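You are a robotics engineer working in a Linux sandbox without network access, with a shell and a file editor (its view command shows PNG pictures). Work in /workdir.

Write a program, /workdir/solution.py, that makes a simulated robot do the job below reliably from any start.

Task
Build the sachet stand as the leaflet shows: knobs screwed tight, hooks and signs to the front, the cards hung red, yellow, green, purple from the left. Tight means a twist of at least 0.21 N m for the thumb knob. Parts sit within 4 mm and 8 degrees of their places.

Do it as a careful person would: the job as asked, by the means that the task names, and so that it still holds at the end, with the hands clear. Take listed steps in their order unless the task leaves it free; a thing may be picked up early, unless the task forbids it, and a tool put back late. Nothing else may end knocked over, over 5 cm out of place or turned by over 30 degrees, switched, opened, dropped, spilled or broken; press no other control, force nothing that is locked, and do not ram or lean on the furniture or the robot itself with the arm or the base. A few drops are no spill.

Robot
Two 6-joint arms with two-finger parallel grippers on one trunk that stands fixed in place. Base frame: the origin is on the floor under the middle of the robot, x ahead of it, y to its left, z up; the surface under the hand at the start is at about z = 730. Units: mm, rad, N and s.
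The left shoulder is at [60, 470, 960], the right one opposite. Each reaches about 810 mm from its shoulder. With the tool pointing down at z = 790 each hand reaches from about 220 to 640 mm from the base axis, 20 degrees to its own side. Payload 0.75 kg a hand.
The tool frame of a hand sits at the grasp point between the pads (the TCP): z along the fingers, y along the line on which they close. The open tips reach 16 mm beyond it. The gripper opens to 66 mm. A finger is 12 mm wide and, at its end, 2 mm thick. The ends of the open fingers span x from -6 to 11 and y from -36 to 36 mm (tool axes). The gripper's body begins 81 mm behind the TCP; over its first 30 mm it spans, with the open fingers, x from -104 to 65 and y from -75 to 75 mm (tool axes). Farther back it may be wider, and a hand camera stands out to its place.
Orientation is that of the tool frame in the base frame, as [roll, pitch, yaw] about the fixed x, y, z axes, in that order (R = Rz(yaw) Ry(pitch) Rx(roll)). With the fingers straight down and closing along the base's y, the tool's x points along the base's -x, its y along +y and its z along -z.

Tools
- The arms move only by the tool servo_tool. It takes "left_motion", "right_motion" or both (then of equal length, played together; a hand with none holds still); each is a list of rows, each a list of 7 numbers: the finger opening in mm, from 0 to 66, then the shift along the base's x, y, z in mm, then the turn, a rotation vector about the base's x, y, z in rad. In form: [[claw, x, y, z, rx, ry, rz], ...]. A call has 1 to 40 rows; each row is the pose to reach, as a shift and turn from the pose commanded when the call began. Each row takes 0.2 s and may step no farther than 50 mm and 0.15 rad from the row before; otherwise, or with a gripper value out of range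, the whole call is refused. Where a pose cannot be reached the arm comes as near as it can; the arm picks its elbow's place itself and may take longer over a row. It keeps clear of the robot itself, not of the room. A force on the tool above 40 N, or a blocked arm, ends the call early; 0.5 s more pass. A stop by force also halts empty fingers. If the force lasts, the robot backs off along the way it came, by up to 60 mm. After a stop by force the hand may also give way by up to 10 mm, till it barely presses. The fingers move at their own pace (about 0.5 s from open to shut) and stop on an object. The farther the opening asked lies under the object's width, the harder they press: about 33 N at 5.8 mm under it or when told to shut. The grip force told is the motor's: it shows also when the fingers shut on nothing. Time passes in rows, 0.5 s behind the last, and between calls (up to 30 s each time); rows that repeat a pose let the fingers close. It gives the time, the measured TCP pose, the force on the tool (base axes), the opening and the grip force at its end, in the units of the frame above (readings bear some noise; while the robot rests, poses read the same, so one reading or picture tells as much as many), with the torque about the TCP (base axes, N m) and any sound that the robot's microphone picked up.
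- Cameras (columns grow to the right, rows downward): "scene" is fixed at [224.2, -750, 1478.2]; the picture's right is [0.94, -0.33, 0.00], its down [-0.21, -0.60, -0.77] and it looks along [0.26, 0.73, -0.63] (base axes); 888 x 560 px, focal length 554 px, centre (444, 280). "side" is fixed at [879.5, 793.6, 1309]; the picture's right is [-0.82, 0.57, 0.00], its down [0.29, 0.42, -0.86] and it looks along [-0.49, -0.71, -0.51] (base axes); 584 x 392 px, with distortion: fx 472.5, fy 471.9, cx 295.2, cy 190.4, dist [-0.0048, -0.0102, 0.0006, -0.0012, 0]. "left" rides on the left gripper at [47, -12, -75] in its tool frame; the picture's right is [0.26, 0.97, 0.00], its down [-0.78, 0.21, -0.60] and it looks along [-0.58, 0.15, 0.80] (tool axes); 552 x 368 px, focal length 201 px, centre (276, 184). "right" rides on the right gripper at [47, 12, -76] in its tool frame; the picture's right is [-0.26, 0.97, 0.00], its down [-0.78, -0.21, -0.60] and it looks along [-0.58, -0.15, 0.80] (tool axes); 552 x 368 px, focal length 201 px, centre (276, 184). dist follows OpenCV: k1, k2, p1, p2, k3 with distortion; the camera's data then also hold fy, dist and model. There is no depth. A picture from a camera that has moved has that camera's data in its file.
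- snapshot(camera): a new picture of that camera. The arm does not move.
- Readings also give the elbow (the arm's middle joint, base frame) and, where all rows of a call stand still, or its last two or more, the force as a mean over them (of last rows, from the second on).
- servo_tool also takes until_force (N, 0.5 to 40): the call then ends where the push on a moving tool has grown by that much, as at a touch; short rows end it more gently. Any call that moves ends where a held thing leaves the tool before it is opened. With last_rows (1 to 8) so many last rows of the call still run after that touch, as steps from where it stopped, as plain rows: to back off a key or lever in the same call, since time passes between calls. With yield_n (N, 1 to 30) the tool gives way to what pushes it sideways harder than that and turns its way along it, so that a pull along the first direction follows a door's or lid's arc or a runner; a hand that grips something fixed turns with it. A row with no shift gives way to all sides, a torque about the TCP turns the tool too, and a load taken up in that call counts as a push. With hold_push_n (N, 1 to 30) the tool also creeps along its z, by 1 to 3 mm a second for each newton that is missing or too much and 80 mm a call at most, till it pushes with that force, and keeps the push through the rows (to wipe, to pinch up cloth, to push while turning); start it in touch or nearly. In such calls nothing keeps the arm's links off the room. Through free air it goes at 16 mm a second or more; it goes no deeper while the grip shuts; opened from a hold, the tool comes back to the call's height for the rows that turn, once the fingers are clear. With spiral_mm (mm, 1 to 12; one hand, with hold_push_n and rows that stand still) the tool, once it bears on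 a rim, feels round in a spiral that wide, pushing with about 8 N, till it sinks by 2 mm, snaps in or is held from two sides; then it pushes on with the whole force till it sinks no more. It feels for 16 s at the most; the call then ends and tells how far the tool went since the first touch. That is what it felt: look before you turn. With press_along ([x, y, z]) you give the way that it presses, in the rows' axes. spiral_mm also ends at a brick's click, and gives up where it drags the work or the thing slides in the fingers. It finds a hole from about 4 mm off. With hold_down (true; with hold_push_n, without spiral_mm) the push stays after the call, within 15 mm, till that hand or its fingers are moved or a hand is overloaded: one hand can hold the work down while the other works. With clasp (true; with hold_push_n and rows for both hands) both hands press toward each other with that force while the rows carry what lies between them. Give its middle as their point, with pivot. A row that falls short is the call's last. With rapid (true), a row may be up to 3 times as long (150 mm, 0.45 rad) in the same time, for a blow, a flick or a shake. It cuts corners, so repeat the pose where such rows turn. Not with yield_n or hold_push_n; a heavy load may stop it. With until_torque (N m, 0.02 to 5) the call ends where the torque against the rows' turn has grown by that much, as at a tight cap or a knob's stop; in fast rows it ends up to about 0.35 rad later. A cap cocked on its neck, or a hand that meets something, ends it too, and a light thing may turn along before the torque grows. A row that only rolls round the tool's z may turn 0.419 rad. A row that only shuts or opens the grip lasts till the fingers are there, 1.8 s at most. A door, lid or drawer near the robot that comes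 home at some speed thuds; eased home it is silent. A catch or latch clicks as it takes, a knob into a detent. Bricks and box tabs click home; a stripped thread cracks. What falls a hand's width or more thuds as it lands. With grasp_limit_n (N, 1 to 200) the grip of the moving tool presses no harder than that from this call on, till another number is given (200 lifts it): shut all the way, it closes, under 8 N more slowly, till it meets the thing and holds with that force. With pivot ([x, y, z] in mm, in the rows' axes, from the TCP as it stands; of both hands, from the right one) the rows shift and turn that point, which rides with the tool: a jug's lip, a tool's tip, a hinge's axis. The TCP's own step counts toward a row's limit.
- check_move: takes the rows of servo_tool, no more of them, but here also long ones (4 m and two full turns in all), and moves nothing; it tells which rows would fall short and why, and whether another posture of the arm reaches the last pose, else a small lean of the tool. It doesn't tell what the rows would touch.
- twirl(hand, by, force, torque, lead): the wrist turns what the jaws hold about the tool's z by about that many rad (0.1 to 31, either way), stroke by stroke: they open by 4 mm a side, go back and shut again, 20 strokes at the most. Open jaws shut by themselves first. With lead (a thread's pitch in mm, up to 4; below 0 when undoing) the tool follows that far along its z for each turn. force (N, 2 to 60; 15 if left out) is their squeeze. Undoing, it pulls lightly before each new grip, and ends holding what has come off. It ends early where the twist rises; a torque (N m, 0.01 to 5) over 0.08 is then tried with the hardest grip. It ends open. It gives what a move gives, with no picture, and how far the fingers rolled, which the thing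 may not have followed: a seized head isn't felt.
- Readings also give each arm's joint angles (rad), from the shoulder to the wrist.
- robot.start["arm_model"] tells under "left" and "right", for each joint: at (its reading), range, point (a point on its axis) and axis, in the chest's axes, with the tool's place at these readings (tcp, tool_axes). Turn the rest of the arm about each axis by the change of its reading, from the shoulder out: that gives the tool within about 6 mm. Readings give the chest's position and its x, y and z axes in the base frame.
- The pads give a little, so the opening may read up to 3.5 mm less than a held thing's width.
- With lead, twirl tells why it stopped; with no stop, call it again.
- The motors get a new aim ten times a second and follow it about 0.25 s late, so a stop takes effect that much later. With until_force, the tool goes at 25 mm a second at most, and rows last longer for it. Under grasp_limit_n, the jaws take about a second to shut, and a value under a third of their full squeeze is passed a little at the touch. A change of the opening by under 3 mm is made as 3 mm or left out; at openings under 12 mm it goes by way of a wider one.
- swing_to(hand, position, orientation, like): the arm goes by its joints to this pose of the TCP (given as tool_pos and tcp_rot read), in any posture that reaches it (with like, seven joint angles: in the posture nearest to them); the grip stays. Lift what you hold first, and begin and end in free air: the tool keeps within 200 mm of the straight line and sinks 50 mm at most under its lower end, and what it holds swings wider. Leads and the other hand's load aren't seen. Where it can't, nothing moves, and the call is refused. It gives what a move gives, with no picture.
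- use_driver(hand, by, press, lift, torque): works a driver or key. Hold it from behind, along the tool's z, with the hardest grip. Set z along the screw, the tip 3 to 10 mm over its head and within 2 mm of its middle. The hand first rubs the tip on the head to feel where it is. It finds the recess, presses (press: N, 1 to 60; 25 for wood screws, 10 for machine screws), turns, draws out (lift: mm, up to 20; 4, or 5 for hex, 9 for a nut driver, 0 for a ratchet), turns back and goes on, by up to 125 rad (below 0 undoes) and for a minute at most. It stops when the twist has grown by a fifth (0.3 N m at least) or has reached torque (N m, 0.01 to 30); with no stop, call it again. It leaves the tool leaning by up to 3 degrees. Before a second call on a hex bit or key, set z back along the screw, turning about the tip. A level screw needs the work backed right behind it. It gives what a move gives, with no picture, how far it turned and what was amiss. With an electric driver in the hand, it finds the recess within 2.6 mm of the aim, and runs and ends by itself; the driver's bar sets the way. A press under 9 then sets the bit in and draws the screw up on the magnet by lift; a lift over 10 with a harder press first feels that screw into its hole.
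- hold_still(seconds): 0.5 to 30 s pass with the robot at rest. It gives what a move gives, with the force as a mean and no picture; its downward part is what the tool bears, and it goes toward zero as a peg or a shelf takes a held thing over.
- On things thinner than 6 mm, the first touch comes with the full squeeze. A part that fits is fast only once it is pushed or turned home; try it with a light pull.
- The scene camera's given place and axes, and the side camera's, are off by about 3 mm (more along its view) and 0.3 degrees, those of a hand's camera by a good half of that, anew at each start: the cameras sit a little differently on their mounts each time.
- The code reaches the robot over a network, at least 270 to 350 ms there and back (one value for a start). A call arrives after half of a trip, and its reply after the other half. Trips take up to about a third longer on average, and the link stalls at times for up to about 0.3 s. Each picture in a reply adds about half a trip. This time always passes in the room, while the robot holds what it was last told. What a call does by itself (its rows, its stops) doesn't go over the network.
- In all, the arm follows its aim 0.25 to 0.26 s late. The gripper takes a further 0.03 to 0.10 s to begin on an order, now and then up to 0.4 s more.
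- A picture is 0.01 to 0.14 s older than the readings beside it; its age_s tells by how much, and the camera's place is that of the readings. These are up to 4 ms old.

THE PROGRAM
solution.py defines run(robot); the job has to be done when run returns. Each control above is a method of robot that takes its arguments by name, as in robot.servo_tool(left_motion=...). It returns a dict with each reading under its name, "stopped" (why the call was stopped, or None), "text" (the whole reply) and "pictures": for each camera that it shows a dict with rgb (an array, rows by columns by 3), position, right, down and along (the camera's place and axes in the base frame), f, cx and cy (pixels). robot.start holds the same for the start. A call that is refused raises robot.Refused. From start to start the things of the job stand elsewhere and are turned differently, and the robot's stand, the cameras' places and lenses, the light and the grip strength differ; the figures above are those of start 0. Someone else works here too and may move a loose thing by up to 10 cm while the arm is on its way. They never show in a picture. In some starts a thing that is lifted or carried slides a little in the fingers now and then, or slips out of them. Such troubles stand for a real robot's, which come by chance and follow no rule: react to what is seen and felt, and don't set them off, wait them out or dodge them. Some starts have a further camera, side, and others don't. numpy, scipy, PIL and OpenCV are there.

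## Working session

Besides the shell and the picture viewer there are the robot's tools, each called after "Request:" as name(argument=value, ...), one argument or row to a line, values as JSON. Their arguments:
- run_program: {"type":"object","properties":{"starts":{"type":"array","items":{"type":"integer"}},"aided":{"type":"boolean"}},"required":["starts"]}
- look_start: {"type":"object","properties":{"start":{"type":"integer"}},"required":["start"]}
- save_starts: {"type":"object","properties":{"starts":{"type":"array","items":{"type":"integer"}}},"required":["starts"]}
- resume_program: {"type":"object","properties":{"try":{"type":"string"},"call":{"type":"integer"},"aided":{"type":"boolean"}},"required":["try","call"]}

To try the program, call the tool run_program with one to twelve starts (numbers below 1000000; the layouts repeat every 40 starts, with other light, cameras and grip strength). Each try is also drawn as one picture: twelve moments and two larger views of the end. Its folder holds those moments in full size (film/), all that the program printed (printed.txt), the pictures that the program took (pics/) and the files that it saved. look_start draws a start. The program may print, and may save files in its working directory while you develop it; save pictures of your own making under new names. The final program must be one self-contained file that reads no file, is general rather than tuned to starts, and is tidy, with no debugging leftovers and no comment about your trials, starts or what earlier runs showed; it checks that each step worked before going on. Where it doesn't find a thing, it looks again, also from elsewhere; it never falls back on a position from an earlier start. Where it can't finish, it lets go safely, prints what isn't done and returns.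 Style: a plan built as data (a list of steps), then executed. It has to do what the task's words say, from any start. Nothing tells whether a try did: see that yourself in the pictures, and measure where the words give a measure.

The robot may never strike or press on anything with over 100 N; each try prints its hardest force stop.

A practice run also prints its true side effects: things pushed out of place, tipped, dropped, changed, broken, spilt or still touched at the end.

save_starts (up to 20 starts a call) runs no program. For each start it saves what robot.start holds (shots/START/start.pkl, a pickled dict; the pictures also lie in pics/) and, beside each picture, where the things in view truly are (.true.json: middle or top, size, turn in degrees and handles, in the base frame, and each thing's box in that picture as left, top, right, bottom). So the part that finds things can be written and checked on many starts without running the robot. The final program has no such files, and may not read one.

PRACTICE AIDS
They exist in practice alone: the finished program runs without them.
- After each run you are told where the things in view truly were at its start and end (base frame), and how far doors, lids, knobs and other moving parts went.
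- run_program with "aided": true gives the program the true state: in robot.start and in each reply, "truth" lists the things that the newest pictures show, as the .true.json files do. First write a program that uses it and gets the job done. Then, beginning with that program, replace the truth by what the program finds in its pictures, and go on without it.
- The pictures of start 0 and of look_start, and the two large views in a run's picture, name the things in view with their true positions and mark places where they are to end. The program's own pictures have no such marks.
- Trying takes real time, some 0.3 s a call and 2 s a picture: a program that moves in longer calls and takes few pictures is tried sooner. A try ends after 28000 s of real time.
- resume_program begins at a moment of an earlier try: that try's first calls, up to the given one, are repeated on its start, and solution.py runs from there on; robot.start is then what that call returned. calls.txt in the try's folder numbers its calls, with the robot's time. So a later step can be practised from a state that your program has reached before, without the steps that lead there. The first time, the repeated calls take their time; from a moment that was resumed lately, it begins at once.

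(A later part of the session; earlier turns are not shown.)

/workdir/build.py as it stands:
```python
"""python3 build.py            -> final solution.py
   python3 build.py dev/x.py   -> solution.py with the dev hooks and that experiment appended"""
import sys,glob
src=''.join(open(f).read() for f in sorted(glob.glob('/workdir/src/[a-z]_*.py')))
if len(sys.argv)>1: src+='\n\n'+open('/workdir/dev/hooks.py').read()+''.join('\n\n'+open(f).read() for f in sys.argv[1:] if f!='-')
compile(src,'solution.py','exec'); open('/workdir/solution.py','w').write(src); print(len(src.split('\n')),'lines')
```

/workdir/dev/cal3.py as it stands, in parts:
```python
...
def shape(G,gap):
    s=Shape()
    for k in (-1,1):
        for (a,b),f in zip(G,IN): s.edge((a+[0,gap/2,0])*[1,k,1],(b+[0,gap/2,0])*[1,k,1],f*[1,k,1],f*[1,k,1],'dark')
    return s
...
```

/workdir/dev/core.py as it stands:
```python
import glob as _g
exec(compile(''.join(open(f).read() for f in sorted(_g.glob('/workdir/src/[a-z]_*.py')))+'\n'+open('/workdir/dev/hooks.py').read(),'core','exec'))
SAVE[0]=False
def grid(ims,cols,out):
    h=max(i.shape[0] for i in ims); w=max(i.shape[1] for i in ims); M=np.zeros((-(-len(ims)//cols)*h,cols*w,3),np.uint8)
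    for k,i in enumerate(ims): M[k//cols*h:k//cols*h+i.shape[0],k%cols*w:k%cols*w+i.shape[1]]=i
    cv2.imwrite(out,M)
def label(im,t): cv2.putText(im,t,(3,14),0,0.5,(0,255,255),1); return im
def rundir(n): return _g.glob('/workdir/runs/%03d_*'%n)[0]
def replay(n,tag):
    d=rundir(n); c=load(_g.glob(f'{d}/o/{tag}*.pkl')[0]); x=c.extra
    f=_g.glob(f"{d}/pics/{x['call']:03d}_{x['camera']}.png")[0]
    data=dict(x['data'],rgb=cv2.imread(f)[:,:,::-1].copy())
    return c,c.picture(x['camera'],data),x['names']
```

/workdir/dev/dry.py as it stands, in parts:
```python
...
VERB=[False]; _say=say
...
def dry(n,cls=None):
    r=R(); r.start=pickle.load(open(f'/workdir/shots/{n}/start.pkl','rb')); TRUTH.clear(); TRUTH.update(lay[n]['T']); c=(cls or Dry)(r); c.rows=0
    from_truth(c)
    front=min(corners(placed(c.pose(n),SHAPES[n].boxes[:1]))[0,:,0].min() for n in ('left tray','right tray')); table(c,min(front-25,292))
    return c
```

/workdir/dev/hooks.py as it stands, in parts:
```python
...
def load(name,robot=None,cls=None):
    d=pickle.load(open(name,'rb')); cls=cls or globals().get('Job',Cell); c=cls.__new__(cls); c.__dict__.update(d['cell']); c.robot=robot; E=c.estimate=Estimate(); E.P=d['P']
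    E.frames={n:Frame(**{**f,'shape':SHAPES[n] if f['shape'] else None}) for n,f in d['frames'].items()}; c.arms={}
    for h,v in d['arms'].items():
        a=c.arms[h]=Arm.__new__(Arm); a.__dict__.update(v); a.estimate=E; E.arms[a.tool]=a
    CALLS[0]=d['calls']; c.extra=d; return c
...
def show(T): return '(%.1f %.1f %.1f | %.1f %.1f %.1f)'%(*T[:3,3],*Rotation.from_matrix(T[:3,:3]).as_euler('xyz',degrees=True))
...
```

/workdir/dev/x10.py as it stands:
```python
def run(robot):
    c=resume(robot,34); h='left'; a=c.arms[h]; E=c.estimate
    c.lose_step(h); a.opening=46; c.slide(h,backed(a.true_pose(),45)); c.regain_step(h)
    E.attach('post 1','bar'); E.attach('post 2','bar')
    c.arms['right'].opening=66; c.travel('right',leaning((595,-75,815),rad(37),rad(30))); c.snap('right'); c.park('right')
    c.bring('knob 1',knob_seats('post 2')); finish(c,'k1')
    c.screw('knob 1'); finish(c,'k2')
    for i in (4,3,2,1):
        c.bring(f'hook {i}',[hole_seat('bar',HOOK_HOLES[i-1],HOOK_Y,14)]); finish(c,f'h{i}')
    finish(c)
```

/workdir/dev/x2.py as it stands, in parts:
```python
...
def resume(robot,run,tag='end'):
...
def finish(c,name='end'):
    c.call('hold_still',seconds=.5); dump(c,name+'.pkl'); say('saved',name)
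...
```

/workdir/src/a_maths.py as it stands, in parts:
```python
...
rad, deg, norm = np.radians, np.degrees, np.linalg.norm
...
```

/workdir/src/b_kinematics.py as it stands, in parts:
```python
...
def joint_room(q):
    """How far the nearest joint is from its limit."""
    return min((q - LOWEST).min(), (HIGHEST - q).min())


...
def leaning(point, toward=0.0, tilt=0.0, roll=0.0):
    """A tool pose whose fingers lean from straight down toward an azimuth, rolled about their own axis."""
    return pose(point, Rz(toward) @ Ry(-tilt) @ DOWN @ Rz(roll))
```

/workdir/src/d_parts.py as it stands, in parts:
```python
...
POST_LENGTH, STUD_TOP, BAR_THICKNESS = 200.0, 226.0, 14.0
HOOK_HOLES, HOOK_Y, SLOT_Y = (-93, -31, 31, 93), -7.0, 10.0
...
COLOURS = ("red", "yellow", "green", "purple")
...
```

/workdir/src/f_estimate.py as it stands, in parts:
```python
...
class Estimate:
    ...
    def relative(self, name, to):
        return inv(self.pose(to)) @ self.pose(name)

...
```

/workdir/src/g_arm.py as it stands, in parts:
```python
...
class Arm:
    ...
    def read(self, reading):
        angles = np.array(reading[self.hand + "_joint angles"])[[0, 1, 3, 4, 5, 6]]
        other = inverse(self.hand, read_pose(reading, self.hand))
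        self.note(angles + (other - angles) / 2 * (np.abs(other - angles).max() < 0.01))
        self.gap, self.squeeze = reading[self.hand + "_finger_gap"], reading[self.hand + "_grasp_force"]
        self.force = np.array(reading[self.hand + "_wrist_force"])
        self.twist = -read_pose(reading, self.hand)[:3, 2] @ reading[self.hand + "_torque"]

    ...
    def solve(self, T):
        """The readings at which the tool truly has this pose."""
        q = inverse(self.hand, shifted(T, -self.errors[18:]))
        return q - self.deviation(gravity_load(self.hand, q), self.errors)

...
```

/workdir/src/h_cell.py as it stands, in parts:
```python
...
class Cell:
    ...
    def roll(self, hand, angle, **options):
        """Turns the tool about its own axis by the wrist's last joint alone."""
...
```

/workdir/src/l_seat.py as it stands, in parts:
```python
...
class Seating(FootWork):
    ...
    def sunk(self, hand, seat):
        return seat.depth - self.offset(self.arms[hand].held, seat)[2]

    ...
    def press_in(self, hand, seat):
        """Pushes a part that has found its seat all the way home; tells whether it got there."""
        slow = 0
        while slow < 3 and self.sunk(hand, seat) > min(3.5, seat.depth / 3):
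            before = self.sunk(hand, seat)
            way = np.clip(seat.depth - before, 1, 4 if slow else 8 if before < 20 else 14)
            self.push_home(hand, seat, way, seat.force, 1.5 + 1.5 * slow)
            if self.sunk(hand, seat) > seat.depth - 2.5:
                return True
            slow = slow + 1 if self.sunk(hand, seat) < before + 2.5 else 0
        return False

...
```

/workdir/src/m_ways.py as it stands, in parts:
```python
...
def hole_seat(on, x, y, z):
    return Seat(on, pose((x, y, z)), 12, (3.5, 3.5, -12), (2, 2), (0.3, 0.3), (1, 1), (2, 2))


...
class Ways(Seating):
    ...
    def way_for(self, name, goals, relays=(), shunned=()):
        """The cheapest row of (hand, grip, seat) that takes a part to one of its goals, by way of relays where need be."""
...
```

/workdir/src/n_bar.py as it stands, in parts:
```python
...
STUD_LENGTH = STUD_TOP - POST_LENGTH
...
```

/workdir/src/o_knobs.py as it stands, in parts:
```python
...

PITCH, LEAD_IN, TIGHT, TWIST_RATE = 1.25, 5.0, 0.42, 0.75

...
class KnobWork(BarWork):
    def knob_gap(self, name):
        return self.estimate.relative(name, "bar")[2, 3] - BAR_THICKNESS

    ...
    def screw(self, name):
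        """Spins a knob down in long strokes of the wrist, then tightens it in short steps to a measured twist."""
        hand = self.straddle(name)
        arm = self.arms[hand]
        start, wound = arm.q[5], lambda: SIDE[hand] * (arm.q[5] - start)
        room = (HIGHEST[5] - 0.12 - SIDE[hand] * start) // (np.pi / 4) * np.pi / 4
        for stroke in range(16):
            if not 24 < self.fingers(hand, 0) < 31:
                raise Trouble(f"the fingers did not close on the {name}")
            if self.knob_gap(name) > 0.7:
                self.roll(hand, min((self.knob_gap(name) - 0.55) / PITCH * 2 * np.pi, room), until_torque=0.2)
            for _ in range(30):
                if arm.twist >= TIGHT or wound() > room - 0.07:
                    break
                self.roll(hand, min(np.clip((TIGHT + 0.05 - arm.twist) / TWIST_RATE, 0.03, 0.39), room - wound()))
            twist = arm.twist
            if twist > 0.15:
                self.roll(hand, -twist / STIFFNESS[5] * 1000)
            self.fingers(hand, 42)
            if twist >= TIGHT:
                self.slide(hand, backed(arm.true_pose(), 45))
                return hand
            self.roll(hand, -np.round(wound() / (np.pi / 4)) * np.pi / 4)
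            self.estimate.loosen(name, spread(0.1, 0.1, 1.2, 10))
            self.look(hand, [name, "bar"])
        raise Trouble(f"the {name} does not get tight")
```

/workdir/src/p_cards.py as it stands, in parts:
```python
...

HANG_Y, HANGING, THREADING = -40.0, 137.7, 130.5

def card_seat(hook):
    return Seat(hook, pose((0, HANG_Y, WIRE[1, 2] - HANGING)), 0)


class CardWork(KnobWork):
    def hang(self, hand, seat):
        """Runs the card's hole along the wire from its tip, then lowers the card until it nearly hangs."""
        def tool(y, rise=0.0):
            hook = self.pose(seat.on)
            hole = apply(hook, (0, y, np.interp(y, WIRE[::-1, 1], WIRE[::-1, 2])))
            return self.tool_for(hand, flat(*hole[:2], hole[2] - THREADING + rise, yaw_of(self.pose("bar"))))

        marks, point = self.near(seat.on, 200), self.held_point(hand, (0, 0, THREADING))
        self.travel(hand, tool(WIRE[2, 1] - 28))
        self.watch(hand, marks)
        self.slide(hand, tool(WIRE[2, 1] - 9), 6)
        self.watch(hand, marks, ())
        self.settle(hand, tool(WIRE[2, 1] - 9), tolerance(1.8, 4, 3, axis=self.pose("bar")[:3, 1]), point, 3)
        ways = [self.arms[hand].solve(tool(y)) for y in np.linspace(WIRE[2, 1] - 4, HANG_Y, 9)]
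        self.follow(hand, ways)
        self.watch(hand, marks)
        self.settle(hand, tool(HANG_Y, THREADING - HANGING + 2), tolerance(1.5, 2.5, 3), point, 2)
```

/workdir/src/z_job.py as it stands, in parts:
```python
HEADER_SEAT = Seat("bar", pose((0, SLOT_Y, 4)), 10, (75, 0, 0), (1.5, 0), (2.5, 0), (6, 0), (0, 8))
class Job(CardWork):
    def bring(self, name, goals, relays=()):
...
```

```bash
cd /workdir && python3 - <<'EOF'
s=open('/workdir/dev/x10.py').read()
s=s.replace("[hole_seat('bar',HOOK_HOLES[i-1],HOOK_Y,14)])","[hole_seat('bar',HOOK_HOLES[i-1],HOOK_Y,14)],[hole_seat('bar',x,HOOK_Y,14) for x in HOOK_HOLES[:i-1]])")
open('/workdir/dev/x10.py','w').write(s)
EOF
python3 build.py dev/x2.py dev/x10.py; python3 - <<'EOF'
exec(open('/workdir/dev/dry.py').read()); VERB[0]=True
c=load(rundir(34)+'/end.pkl',None,Dry); c.rows=0
for i in (4,3,2,1): c.way_for(f'hook {i}',[hole_seat('bar',HOOK_HOLES[i-1],HOOK_Y,14)],[hole_seat('bar',x,HOOK_Y,14) for x in HOOK_HOLES[:i-1]])
print(joint_room(c.arms['right'].solve(leaning((595,-75,815),rad(37),rad(30)))))
c.way_for('header',[HEADER_SEAT])
EOF
```

```text
2033 lines
[695 0] way hook 4 30.1 [('left', 6, 15, 'bar', array([-93.,  -7.])), ('left', 1, 15, 'bar', array([-31.,  -7.])), ('right', 2, 30, 'bar', array([93., -7.]))]
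[695 0] way hook 3 13.5 [('left', 2, 30, 'bar', array([31., -7.]))]
[695 0] way hook 2 3.3 [('left', 0, 0, 'bar', array([-31.,  -7.]))]
[695 0] way hook 1 1.8 [('left', 5, 0, 'bar', array([-93.,  -7.]))]
0.28356359459084435
[695 0] way header 2.4 [('right', 2, 30, 'bar', array([ 0., 10.]))]
```

Request:
resume_program(
  try="034_start17",
  call=695,
  aided=true,
)

```text
start 17: the program crashed; ended at 2156 s after 270 calls; force stops 0; side effects: sachet hook is still touched; picture: runs/035_start17/film.png
truly, at the start (base frame, mm): sachet stand foot middle [488.0, -6.0, 755.0], turned 120.0 degrees; sachet price plate middle [350.0, -316.0, 764.0], turned -90.0 degrees; cross bar middle [428.0, 418.0, 753.0], turned -1.0 degrees; square post middle [538.0, 364.0, 851.0], turned -91.0 degrees; square post middle [537.0, 294.0, 851.0], turned -91.0 degrees; display hook middle [352.0, 361.0, 754.0], turned -91.0 degrees; display hook middle [351.0, 313.0, 754.0], turned -91.0 degrees; display hook middle [351.0, 265.0, 754.0], turned -91.0 degrees; display hook middle [351.0, 217.0, 754.0], turned -91.0 degrees; spice header middle [440.0, -315.0, 769.0], turned -90.0 degrees; chilli sachet card middle [565.0, -282.0, 813.0], turned -90.0 degrees; turmeric sachet card middle [566.0, -410.0, 813.0], turned -90.0 degrees; mint sachet card middle [565.0, -218.0, 813.0], turned -90.0 degrees; masala sachet card middle [566.0, -346.0, 813.0], turned -90.0 degrees; thumb knob middle [541.0, 229.0, 746.0], turned -91.0 degrees; thumb knob middle [471.0, 230.0, 746.0], turned -91.0 degrees
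truly, at the end (base frame, mm): sachet stand foot middle [325.0, 1.0, 755.0], turned -86.0 degrees; sachet price plate middle [279.0, -3.0, 764.0], turned -85.0 degrees; cross bar middle [356.0, 2.0, 945.0], turned -85.0 degrees; square post middle [344.0, 136.0, 851.0], turned -86.0 degrees; square post middle [365.0, -131.0, 851.0], turned -87.0 degrees; display hook middle [351.0, 362.0, 754.0], turned -91.0 degrees; display hook middle [318.0, 32.0, 981.0], turned -86.0 degrees; display hook middle [320.0, -32.0, 954.0], turned -86.0 degrees; display hook middle [325.0, -94.0, 954.0], turned -85.0 degrees; spice header middle [439.0, -316.0, 769.0], turned -89.0 degrees; chilli sachet card middle [563.0, -283.0, 813.0], turned -89.0 degrees; turmeric sachet card middle [565.0, -411.0, 813.0], turned -89.0 degrees; mint sachet card middle [563.0, -219.0, 813.0], turned -89.0 degrees; masala sachet card middle [564.0, -347.0, 813.0], turned -89.0 degrees; thumb knob middle [365.0, -131.0, 960.0], turned 137.0 degrees; thumb knob middle [344.0, 136.0, 960.0], turned 28.0 degrees
Traceback (most recent call last):
  File "solution.py", line 2031, in run
    c.bring(f'hook {i}',[hole_seat('bar',HOOK_HOLES[i-1],HOOK_Y,14)],[hole_seat('bar',x,HOOK_Y,14) for x in HOOK_HOLES[:i-1]]); finish(c,f'h{i}')
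    ~~~~~~~^^^^^^^^^^^^^^^^^^^^^^^^^^^^^^^^^^^^^^^^^^^^^^^^^^^^^^^^^^^^^^^^^^^^^^^^^^^^^^^^^^^^^^^^^^^^^^^^^^^^^^^^^^^^^^^^^^^
  File "solution.py", line 1951, in g
    r=f(s,*a,**k); after(s,r,*a,**k); return r
  File "solution.py", line 1854, in bring
    {"bar": self.lay_bar, "card": self.hang}.get(kind_of(name), self.insert)(hand, seat)
    ~~~~~~~~~~~~~~~~~~~~~~~~~~~~~~~~~~~~~~~~~~~~~~~~~~~~~~~~~~~~~~~~~~~~~~~~^^^^^^^^^^^^
  File "solution.py", line 1618, in insert
    raise Trouble(f"the {self.arms[hand].held} does not go in")
<run_path>.Trouble: the hook 2 does not go in
```

```bash
cd /workdir; cat runs/035*/log.txt | grep -v "  look " | cut -c1-200
```

```text
[700 1579] way knob 1 23.0 [('left', 34, 38, 'post 2', array([0., 0.]))]
[708 1600] took knob 1 (541.5 228.2 757.7 | 179.7 38.4 -179.7) gap 28.8 sq 33 F [-2.9  3.1  0.3] c-q [-0.    0.    0.06  0.19  0.09  0.04]
[716 1617] hover [-0.0 0.3 5.0 | -0.3 0.2 -0.0] sd 0.2 0.7 0.4 Fz 3
[717 1624] feel_in [0.9 -1.6 -3.8 | -0.8 0.4 -0.1] sd 0.8 0.9 1.3 Fz -4
[718 1627] push_home [0.9 -1.2 -5.2 | -0.4 0.0 -0.4] sd 1.1 1.1 1.6 Fz 2
[723 1634] DONE knob 1 off [ 1.6 -2.1  1.2] [ 0.5 -0.4 -0.5] sd [0.3 0.7 0.5] [0.7 0.9 1.2]
[723 1634] truth [365.0, -130.0, 967.0] yaw -177 tilt 0 est [ 361.5 -129.5  968.6]
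[724 1636] saved k1
[736 1670] roll 270 q6 130 twist 0.05
[738 1674] roll -270 q6 -139 twist -0.04
[741 1680] roll 270 q6 131 twist 0.06
[743 1686] roll -270 q6 -138 twist -0.09
[746 1691] roll 270 q6 131 twist 0.05
[748 1696] roll -270 q6 -139 twist -0.04
[751 1703] roll 270 q6 130 twist 0.05
[753 1708] roll -270 q6 -138 twist -0.03
[756 1714] roll 270 q6 131 twist 0.10
[758 1719] roll -270 q6 -139 twist -0.01
[761 1725] roll 270 q6 130 twist 0.07
[763 1730] roll -270 q6 -139 twist -0.01
[766 1736] roll 270 q6 131 twist 0.07
[768 1741] roll -270 q6 -139 twist -0.03
[771 1747] roll 270 q6 131 twist 0.06
[773 1752] roll -270 q6 -139 twist -0.07
[776 1756]   <servo_tool> row 5 (right hand): the torque grew by the amount asked
[776 1756] roll 270 q6 -81 twist -0.51
[777 1758] roll 22 q6 -65 twist 0.72
[778 1760] roll -3 q6 -64 twist -0.10
[781 1765] saved k2
[781 1765] way hook 4 29.0 [('left', 6, 15, 'bar', array([-93.,  -7.])), ('left', 1, 15, 'bar', array([-31.,  -7.])), ('right', 2, 30, 'bar', array([93., -7.]))]
[790 1786] took hook 4 (384.7 216.6 770.8 | -179.3 -13.5 179.0) gap 13.9 sq 33 F [-4.8  2.6  0.3] c-q [ 0.03  0.01 -0.01 -0.06 -0.01  0.31]
[804 1811] hover [0.0 0.4 1.8 | -1.7 1.4 0.2] sd 1.1 1.1 1.1 Fz -3
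[805 1818] feel_in [-0.9 1.4 -3.5 | -1.3 1.7 0.1] sd 1.3 1.3 1.2 Fz 4
[806 1821] push_home [0.9 -0.8 -14.1 | -0.1 0.1 -0.3] sd 1.6 1.6 1.6 Fz 12
[811 1828] way hook 4 17.2 [('right', 3, 42, 'bar', array([93., -7.]))]
[821 1856] took hook 4 (332.1 92.7 968.0 | 178.0 -45.2 6.1) gap 13.9 sq 32 F [ -3.5 -19.2   0.4] c-q [-0.05  0.17 -0.22 -0.02 -0.   -0.13]
[834 1875] hover [0.1 0.1 5.0 | -3.5 1.7 -0.2] sd 0.3 0.3 0.7 Fz -2
[835 1882] feel_in [1.3 -1.2 -10.2 | -3.9 0.6 -0.0] sd 0.7 0.9 1.1 Fz 3
[836 1885] push_home [0.9 0.4 -14.6 | 0.1 -0.7 0.3] sd 1.1 1.4 1.6 Fz 13
[841 1891] DONE hook 4 off [ 0.8  0.2 -2.2] [ 1.  -1.5 -0.2] sd [0.3 0.3 0.7] [1.2 1.3 0.2]
[841 1891] truth [325.0, -93.0, 954.0] yaw -86 tilt 3 est [322.3 -93.8 952.6]
[842 1894] saved h4
[842 1894] way hook 3 13.2 [('left', 2, 30, 'bar', array([31., -7.]))]
[851 1925] took hook 3 (376.3 265.5 767.4 | -179.5 -31.7 -1.0) gap 13.9 sq 33 F [0.6 0.3 0.4] c-q [ 0.18 -0.1   0.2  -1.33  0.11  2.06]
[861 1948] hover [-0.6 -0.5 6.3 | -1.7 2.1 -0.3] sd 0.7 0.3 0.9 Fz -2
[862 1956] feel_in [0.6 -0.8 -6.0 | -1.9 2.1 -0.7] sd 1.0 0.9 1.2 Fz 6
[863 1959] push_home [1.1 0.3 -12.0 | 0.5 0.4 -0.2] sd 1.5 1.5 1.9 Fz 10
[868 1966] DONE hook 3 off [0.7 1.4 1.2] [5.4 0.5 0.1] sd [0.2 0.2 0.9] [0.9 0.9 0.3]
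[868 1966] truth [321.0, -31.0, 955.0] yaw -86 tilt 0 est [318.8 -32.1 953.7]
[869 1969] saved h3
[869 1969] way hook 2 4.0 [('left', 0, 0, 'bar', array([-31.,  -7.]))]
[879 1991] took hook 2 (378.7 314.4 769.4 | 177.8 -2.1 -0.5) gap 13.9 sq 33 F [-0.1 -0.3  0.8] c-q [ 0.09 -0.16 -0.03  0.08  0.02  0.24]
[890 2013] hover [-0.8 -0.9 5.2 | -0.4 2.5 -0.1] sd 0.4 0.3 0.6 Fz -9
[891 2022] feel_in [-0.7 0.1 -2.0 | -0.3 2.4 -0.3] sd 0.7 0.8 1.0 Fz 0
[903 2038] hover [0.5 -0.8 4.3 | -0.8 2.3 -0.0] sd 0.4 0.2 0.6 Fz -4
[904 2046] feel_in [0.5 0.3 1.2 | -0.5 2.2 -0.2] sd 0.7 0.7 0.9 Fz 1
[919 2068] hover [-0.3 -1.1 2.3 | -1.1 2.8 -0.1] sd 0.8 0.7 0.9 Fz -3
[920 2074] feel_in [-0.2 -0.3 -3.4 | -0.9 2.9 -0.2] sd 1.0 1.0 1.1 Fz -4
[932 2090] hover [-0.0 0.2 4.0 | -0.8 2.9 -0.2] sd 0.4 0.2 0.6 Fz -2
[933 2098] feel_in [-0.1 0.3 -3.3 | -0.6 3.1 -0.3] sd 0.8 0.8 0.9 Fz -7
[947 2118] hover [-0.3 -0.5 6.3 | -1.0 3.3 -0.2] sd 0.8 0.9 1.1 Fz 1
[948 2125] feel_in [0.4 0.6 -2.9 | -0.7 3.4 -0.4] sd 1.1 1.2 1.3 Fz 4
[963 2147] hover [-0.2 -0.1 3.0 | -1.7 2.8 0.1] sd 0.7 0.7 0.9 Fz -6
[964 2153] feel_in [-0.3 0.9 -2.6 | -1.6 2.9 -0.1] sd 0.9 1.0 1.1 Fz 5
```

```bash
cd /workdir; grep -A1 "roll -270" runs/035*/log.txt | grep look | cut -c1-120; ls runs/035_start17/pics | head -4; python3 - <<'EOF'
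exec(open('/workdir/dev/core.py').read())
import glob
d=rundir(35)
for f in sorted(glob.glob(d+'/o/07[2-8]*right.pkl')):
    c=load(f); print(f[-14:], round(c.knob_gap('knob 1'),2), show(c.estimate.relative('knob 1','bar')))
f=sorted(glob.glob(d+'/pics/*right.png'))[0]; im=cv2.imread(f)
a=cv2.resize(im,None,fx=1.6,fy=1.6,interpolation=cv2.INTER_CUBIC)
b=cv2.resize(cv2.imread(sorted(glob.glob(d+'/o/0774*right.jpg'))[0]),(a.shape[1],a.shape[0]))
cv2.imwrite('/workdir/v/a.png',np.hstack([a,b[:,150:700]]))
EOF
```

```text
[739 1674]   look right z1.6 k1:59/131 bar:94/375 (0.2s)
[744 1686]   look right z2.4 k1:86/117 bar:92/369 (0.2s)
[749 1696]   look right z2.0 k1:91/127 bar:92/370 (0.2s)
[754 1708]   look right z1.5 k1:88/123 bar:95/373 (0.2s)
[759 1719]   look right z1.4 k1:91/122 bar:93/383 (0.2s)
[764 1730]   look right z1.4 k1:86/120 bar:90/416 (0.2s)
[769 1741]   look right z1.4 k1:89/119 bar:91/392 (0.2s)
[774 1752]   look right z1.5 k1:92/118 bar:89/415 (0.2s)
1000_left.json
1000_left.png
1006_left.json
1006_left.png
0728_right.pkl 8.56 (132.7 -0.6 22.6 | 0.1 0.6 -89.7)
0730_right.pkl 8.47 (132.8 -0.5 22.5 | 0.4 -0.1 -89.7)
0739_right.pkl 8.49 (132.8 -0.4 22.5 | 0.5 -0.4 -89.5)
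0744_right.pkl 7.89 (132.9 -0.5 21.9 | 0.4 -0.4 -87.5)
0749_right.pkl 7.08 (133.0 -0.5 21.1 | 0.4 -0.3 -71.4)
0754_right.pkl 6.16 (133.1 -0.6 20.2 | 0.4 -0.4 -65.2)
0759_right.pkl 5.23 (133.2 -0.7 19.2 | 0.3 -0.4 -63.9)
0764_right.pkl 4.49 (133.2 -0.8 18.5 | 0.2 -0.3 -61.2)
0769_right.pkl 3.53 (133.2 -0.9 17.5 | 0.2 -0.4 -59.6)
0774_right.pkl 2.24 (133.1 -1.0 16.2 | 0.2 -0.4 -56.4)
```

View /workdir/v/a.png

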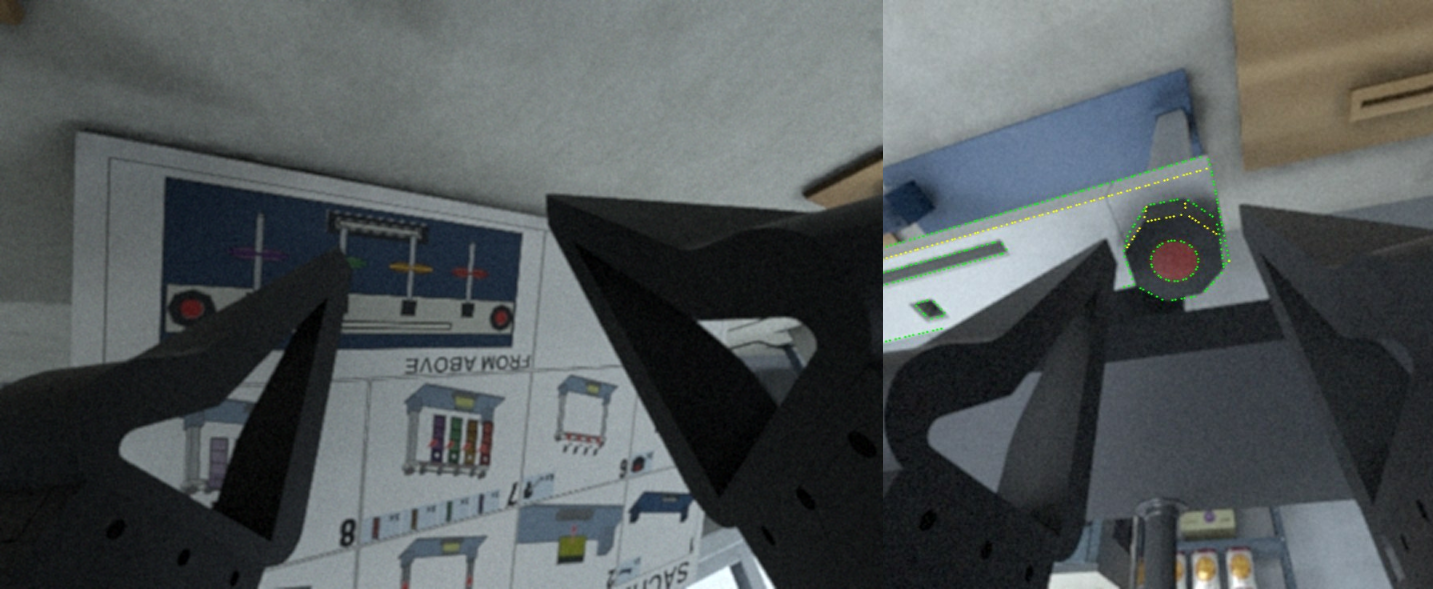

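```bash
cd /workdir && python3 - <<'EOF'
import cv2,numpy as np
H=cv2.getPerspectiveTransform(np.float32([(166,178),(521,234),(510,348),(162,333)]),np.float32([(152,-62),(-152,-62),(-152,62),(152,62)]))
P=np.float32([[(259,254),(471,274),(411,268),(260,214),(472,243),(258,288),(192,307),(501,318),(469,310)]])
print(cv2.perspectiveTransform(P,H).round(1))
s=open('/workdir/src/o_knobs.py').read()
s=s.replace('''            if self.knob_gap(name) > 0.7:
                self.roll(hand, min((self.knob_gap(name) - 0.55) / PITCH * 2 * np.pi, room), until_torque=0.2)
''','''            free = min(self.knob_gap(name) - 0.55, STUD_LENGTH - BAR_THICKNESS - LEAD_IN - 0.2) / PITCH * 2 * np.pi
            free = min(free, (STUD_LENGTH - BAR_THICKNESS - LEAD_IN - 0.2) / PITCH * 2 * np.pi - stroke * room)
            if free > 0.5:
                self.roll(hand, min(free, room), until_torque=0.2)
''').replace("np.clip((TIGHT + 0.05 - arm.twist) / TWIST_RATE, 0.03, 0.39)","np.clip((TIGHT + 0.05 - abs(arm.twist)) / TWIST_RATE, 0.04, 0.39)")
s=s.replace('''            free = min(self.knob_gap(name) - 0.55, STUD_LENGTH - BAR_THICKNESS - LEAD_IN - 0.2) / PITCH * 2 * np.pi
            free = min(free, (STUD_LENGTH - BAR_THICKNESS - LEAD_IN - 0.2) / PITCH * 2 * np.pi - stroke * room)
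''','''            free = min((self.knob_gap(name) - 0.55) / PITCH * 2 * np.pi, THREAD / PITCH * 2 * np.pi - stroke * room)
''').replace("PITCH, LEAD_IN, TIGHT, TWIST_RATE = 1.25, 5.0, 0.42, 0.75","PITCH, LEAD_IN, THREAD, TIGHT, TWIST_RATE = 1.25, 5.0, 6.9, 0.42, 0.75")
open('/workdir/src/o_knobs.py','w').write(s)
s=open('/workdir/src/l_seat.py').read()
s=s.replace("while slow < 3 and self.sunk(hand, seat) > min(3.5, seat.depth / 3):","while slow < (3 if self.sunk(hand, seat) > 5 else 1) and self.sunk(hand, seat) > 0.5:")
s=s.replace("way = np.clip(seat.depth - before, 1, 4 if slow else 8 if before < 20 else 14)","way = np.clip(seat.depth - before, 1, 4 if slow else 5 if before < 4 else 8 if before < 20 else 14)")
open('/workdir/src/l_seat.py','w').write(s)
s=open('/workdir/src/m_ways.py').read()
s=s.replace("(0.3, 0.3), (1, 1), (2, 2))","(0.3, 0.3), (0.5, 0.5), (2, 2), dip=4)")
open('/workdir/src/m_ways.py','w').write(s)
EOF
cat > dev/x10.py <<'EOF'
def run(robot):
    c=resume(robot,35,'h3'); E=c.estimate
    for i in (2,1):
        c.bring(f'hook {i}',[hole_seat('bar',HOOK_HOLES[i-1],HOOK_Y,14)],[hole_seat('bar',x,HOOK_Y,14) for x in HOOK_HOLES[:i-1]]); finish(c,f'h{i}')
    for i,col in enumerate(COLOURS):
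        c.bring(col+' card',[card_seat(f'hook {i+1}')]); finish(c,col)
    c.bring('header',[HEADER_SEAT])
    finish(c)
EOF
grep "saved h3" runs/035*/log.txt
```

```text
[[[  86.9  -10.4]
  [-101.1  -13.6]
  [ -40.6  -12.9]
  [  87.5  -44.3]
  [ -99.3  -45.2]
  [  86.5   18.9]
  [ 132.7   39.1]
  [-138.3   29.8]
  [-102.3   23.8]]]
[869 1969] saved h3
```

```bash
cd /workdir && sed -i 's/HANG_Y, HANGING, THREADING = -40.0/HANG_Y, HANGING, THREADING = -36.0/' src/p_cards.py && sed -i 's/tool(HANG_Y, THREADING - HANGING + 2)/tool(HANG_Y, THREADING - HANGING + 1.5)/' src/p_cards.py && python3 build.py dev/x2.py dev/x10.py
```

```text
2032 lines
```

Request:
resume_program(
  try="035_start17",
  call=869,
  aided=true,
)

```text
start 17: the program crashed; ended at 2196 s after 100 calls; force stops 0; side effects: sachet turmeric is still touched; picture: runs/036_start17/film.png
truly, at the start (base frame, mm): sachet stand foot middle [488.0, -6.0, 755.0], turned 120.0 degrees; sachet price plate middle [350.0, -316.0, 764.0], turned -90.0 degrees; cross bar middle [428.0, 418.0, 753.0], turned -1.0 degrees; square post middle [538.0, 364.0, 851.0], turned -91.0 degrees; square post middle [537.0, 294.0, 851.0], turned -91.0 degrees; display hook middle [352.0, 361.0, 754.0], turned -91.0 degrees; display hook middle [351.0, 313.0, 754.0], turned -91.0 degrees; display hook middle [351.0, 265.0, 754.0], turned -91.0 degrees; display hook middle [351.0, 217.0, 754.0], turned -91.0 degrees; spice header middle [440.0, -315.0, 769.0], turned -90.0 degrees; chilli sachet card middle [565.0, -282.0, 813.0], turned -90.0 degrees; turmeric sachet card middle [566.0, -410.0, 813.0], turned -90.0 degrees; mint sachet card middle [565.0, -218.0, 813.0], turned -90.0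 degrees; masala sachet card middle [566.0, -346.0, 813.0], turned -90.0 degrees; thumb knob middle [541.0, 229.0, 746.0], turned -91.0 degrees; thumb knob middle [471.0, 230.0, 746.0], turned -91.0 degrees
truly, at the end (base frame, mm): sachet stand foot middle [325.0, 1.0, 755.0], turned -86.0 degrees; sachet price plate middle [279.0, -3.0, 764.0], turned -85.0 degrees; cross bar middle [355.0, 2.0, 945.0], turned -85.0 degrees; square post middle [344.0, 136.0, 851.0], turned -86.0 degrees; square post middle [365.0, -131.0, 851.0], turned -87.0 degrees; display hook middle [310.0, 92.0, 953.0], turned -85.0 degrees; display hook middle [315.0, 30.0, 954.0], turned -85.0 degrees; display hook middle [320.0, -31.0, 955.0], turned -86.0 degrees; display hook middle [325.0, -94.0, 954.0], turned -85.0 degrees; spice header middle [439.0, -316.0, 769.0], turned -89.0 degrees; chilli sachet card middle [305.0, 91.0, 897.0], turned -86.0 degrees; turmeric sachet card middle [564.0, -411.0, 866.0], turned -89.0 degrees; mint sachet card middle [563.0, -219.0, 813.0], turned -89.0 degrees; masala sachet card middle [564.0, -347.0, 813.0], turned -89.0 degrees; thumb knob middle [365.0, -131.0, 960.0], turned 137.0 degrees; thumb knob middle [344.0, 136.0, 960.0], turned 28.0 degrees
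Traceback (most recent call last):
  File "solution.py", line 2029, in run
    c.bring(col+' card',[card_seat(f'hook {i+1}')]); finish(c,col)
    ~~~~~~~^^^^^^^^^^^^^^^^^^^^^^^^^^^^^^^^^^^^^^^^
  File "solution.py", line 1952, in g
    r=f(s,*a,**k); after(s,r,*a,**k); return r
  File "solution.py", line 1855, in bring
    {"bar": self.lay_bar, "card": self.hang}.get(kind_of(name), self.insert)(hand, seat)
    ~~~~~~~~~~~~~~~~~~~~~~~~~~~~~~~~~~~~~~~~~~~~~~~~~~~~~~~~~~~~~~~~~~~~~~~~^^^^^^^^^^^^
  File "solution.py", line 1832, in hang
    self.travel(hand, tool(WIRE[2, 1] - 28))
    ~~~~~~~~~~~^^^^^^^^^^^^^^^^^^^^^^^^^^^^^
  File "solution.py", line 1157, in travel
    for corner in self.route(hand, goal):
                  ~~~~~~~~~~^^^^^^^^^^^^
  File "solution.py", line 1146, in route
    raise Trouble(f"no clear way for the {hand} arm")
<run_path>.Trouble: no clear way for the right arm
```

```bash
cd /workdir; cat runs/036*/log.txt | grep -v "  look " | cut -c1-200
```

```text
[869 0] way hook 2 4.0 [('left', 0, 0, 'bar', array([-31.,  -7.]))]
[877 1988] took hook 2 (378.8 314.0 769.6 | 178.2 -2.4 -0.5) gap 13.9 sq 33 F [ 0.2 -1.9 -0.5] c-q [ 0.14 -0.18  0.02 -0.19  0.12  0.62]
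[890 2014] hover [-1.0 -0.6 5.4 | -0.6 2.1 -0.2] sd 0.4 0.2 0.6 Fz 4
[891 2022] feel_in [-0.6 -0.1 -3.9 | -0.5 2.0 -0.6] sd 0.8 0.8 1.0 Fz 7
[892 2025] push_home [1.0 -1.3 -13.9 | -0.4 0.4 -0.3] sd 1.3 1.3 1.5 Fz 5
[897 2032] DONE hook 2 off [ 0.9 -0.4  2.8] [ 0.7 -0.1 -0. ] sd [0.4 0.2 1.1] [0.9 1.  0.3]
[897 2032] truth [315.0, 30.0, 954.0] yaw -85 tilt 4 est [312.7  29.5 958. ]
[898 2035] saved h2
[898 2035] way hook 1 1.4 [('left', 5, 0, 'bar', array([-93.,  -7.]))]
[906 2058] took hook 1 (384.6 362.2 771.1 | -178.8 2.6 179.3) gap 13.9 sq 33 F [-0.3 -2.4  1. ] c-q [ 0.16 -0.02  0.15 -0.1  -0.27  0.68]
[922 2089] hover [-0.5 0.2 4.6 | -1.9 1.3 -0.3] sd 0.7 0.6 0.9 Fz -1
[923 2096] feel_in [0.6 -0.2 -6.9 | -1.8 1.2 -0.2] sd 1.0 1.0 1.1 Fz 0
[924 2099] push_home [1.1 0.9 -13.4 | -0.0 -0.2 -0.3] sd 1.4 1.4 1.4 Fz 18
[929 2106] DONE hook 1 off [ 0.7 -1.  -0.8] [ 1.1 -0.5  1.1] sd [0.4 0.2 1.1] [1.  1.  0.2]
[929 2106] truth [310.0, 92.0, 954.0] yaw -85 tilt 4 est [307.5  90.9 954.2]
[930 2108] saved h1
[930 2108] way red card 8.7 [('right', 8, 40, 'hook 1', array([  0., -36.]))]
[938 2128] took red card (565.4 -303.7 885.4 | -179.3 -39.7 89.4) gap 1.7 sq 32 F [ 2.  -0.7  0.5] c-q [ 0.    0.04 -0.13 -0.06  0.18  0.07]
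[955 2164] DONE red card off [ 1.5 -6.8  3.5] [-2.7 -1.1 -1. ] sd [1.6 1.9 1.5] [1.6 1.6 1.5]
[955 2164] truth [305.0, 91.0, 897.0] yaw -86 tilt 1 est [302.   91.1 901.9]
[956 2166] saved red
[956 2166] way yellow card 5.2 [('right', 8, 40, 'hook 2', array([  0., -36.]))]
[966 2189] took yellow card (565.4 -430.4 884.7 | -179.6 -40.6 90.8) gap 1.7 sq 33 F [-10.7   2.2   1.2] c-q [ 0.01 -0.02  0.09 -0.   -0.15 -0.28]
```

```bash
cd /workdir && ls && wc -l src/*.py dev/*.py
```

```text
L
build.py
dev
mont.py
pics
runs
shots
solution.py
src
start0
summ.py
v
    98 src/a_maths.py
    70 src/b_kinematics.py
   133 src/c_shape.py
   103 src/d_parts.py
   108 src/e_picture.py
   284 src/f_estimate.py
   146 src/g_arm.py
   259 src/h_cell.py
    80 src/j_hands.py
   190 src/k_foot.py
   155 src/l_seat.py
    83 src/m_ways.py
    42 src/n_bar.py
    60 src/o_knobs.py
    29 src/p_cards.py
    19 src/z_job.py
    36 dev/base.py
    43 dev/cal1.py
    50 dev/cal2.py
    28 dev/cal3.py
    14 dev/core.py
    23 dev/dry.py
     8 dev/err1.py
    69 dev/hooks.py
    79 dev/kin.py
    51 dev/shapes0.py
    15 dev/t_mat.py
    14 dev/x1.py
     8 dev/x10.py
    89 dev/x2.py
     3 dev/x3.py
    17 dev/x4.py
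    12 dev/x5.py
     8 dev/x6.py
    16 dev/x7.py
    17 dev/x8.py
    11 dev/x9.py
  2470 total
```

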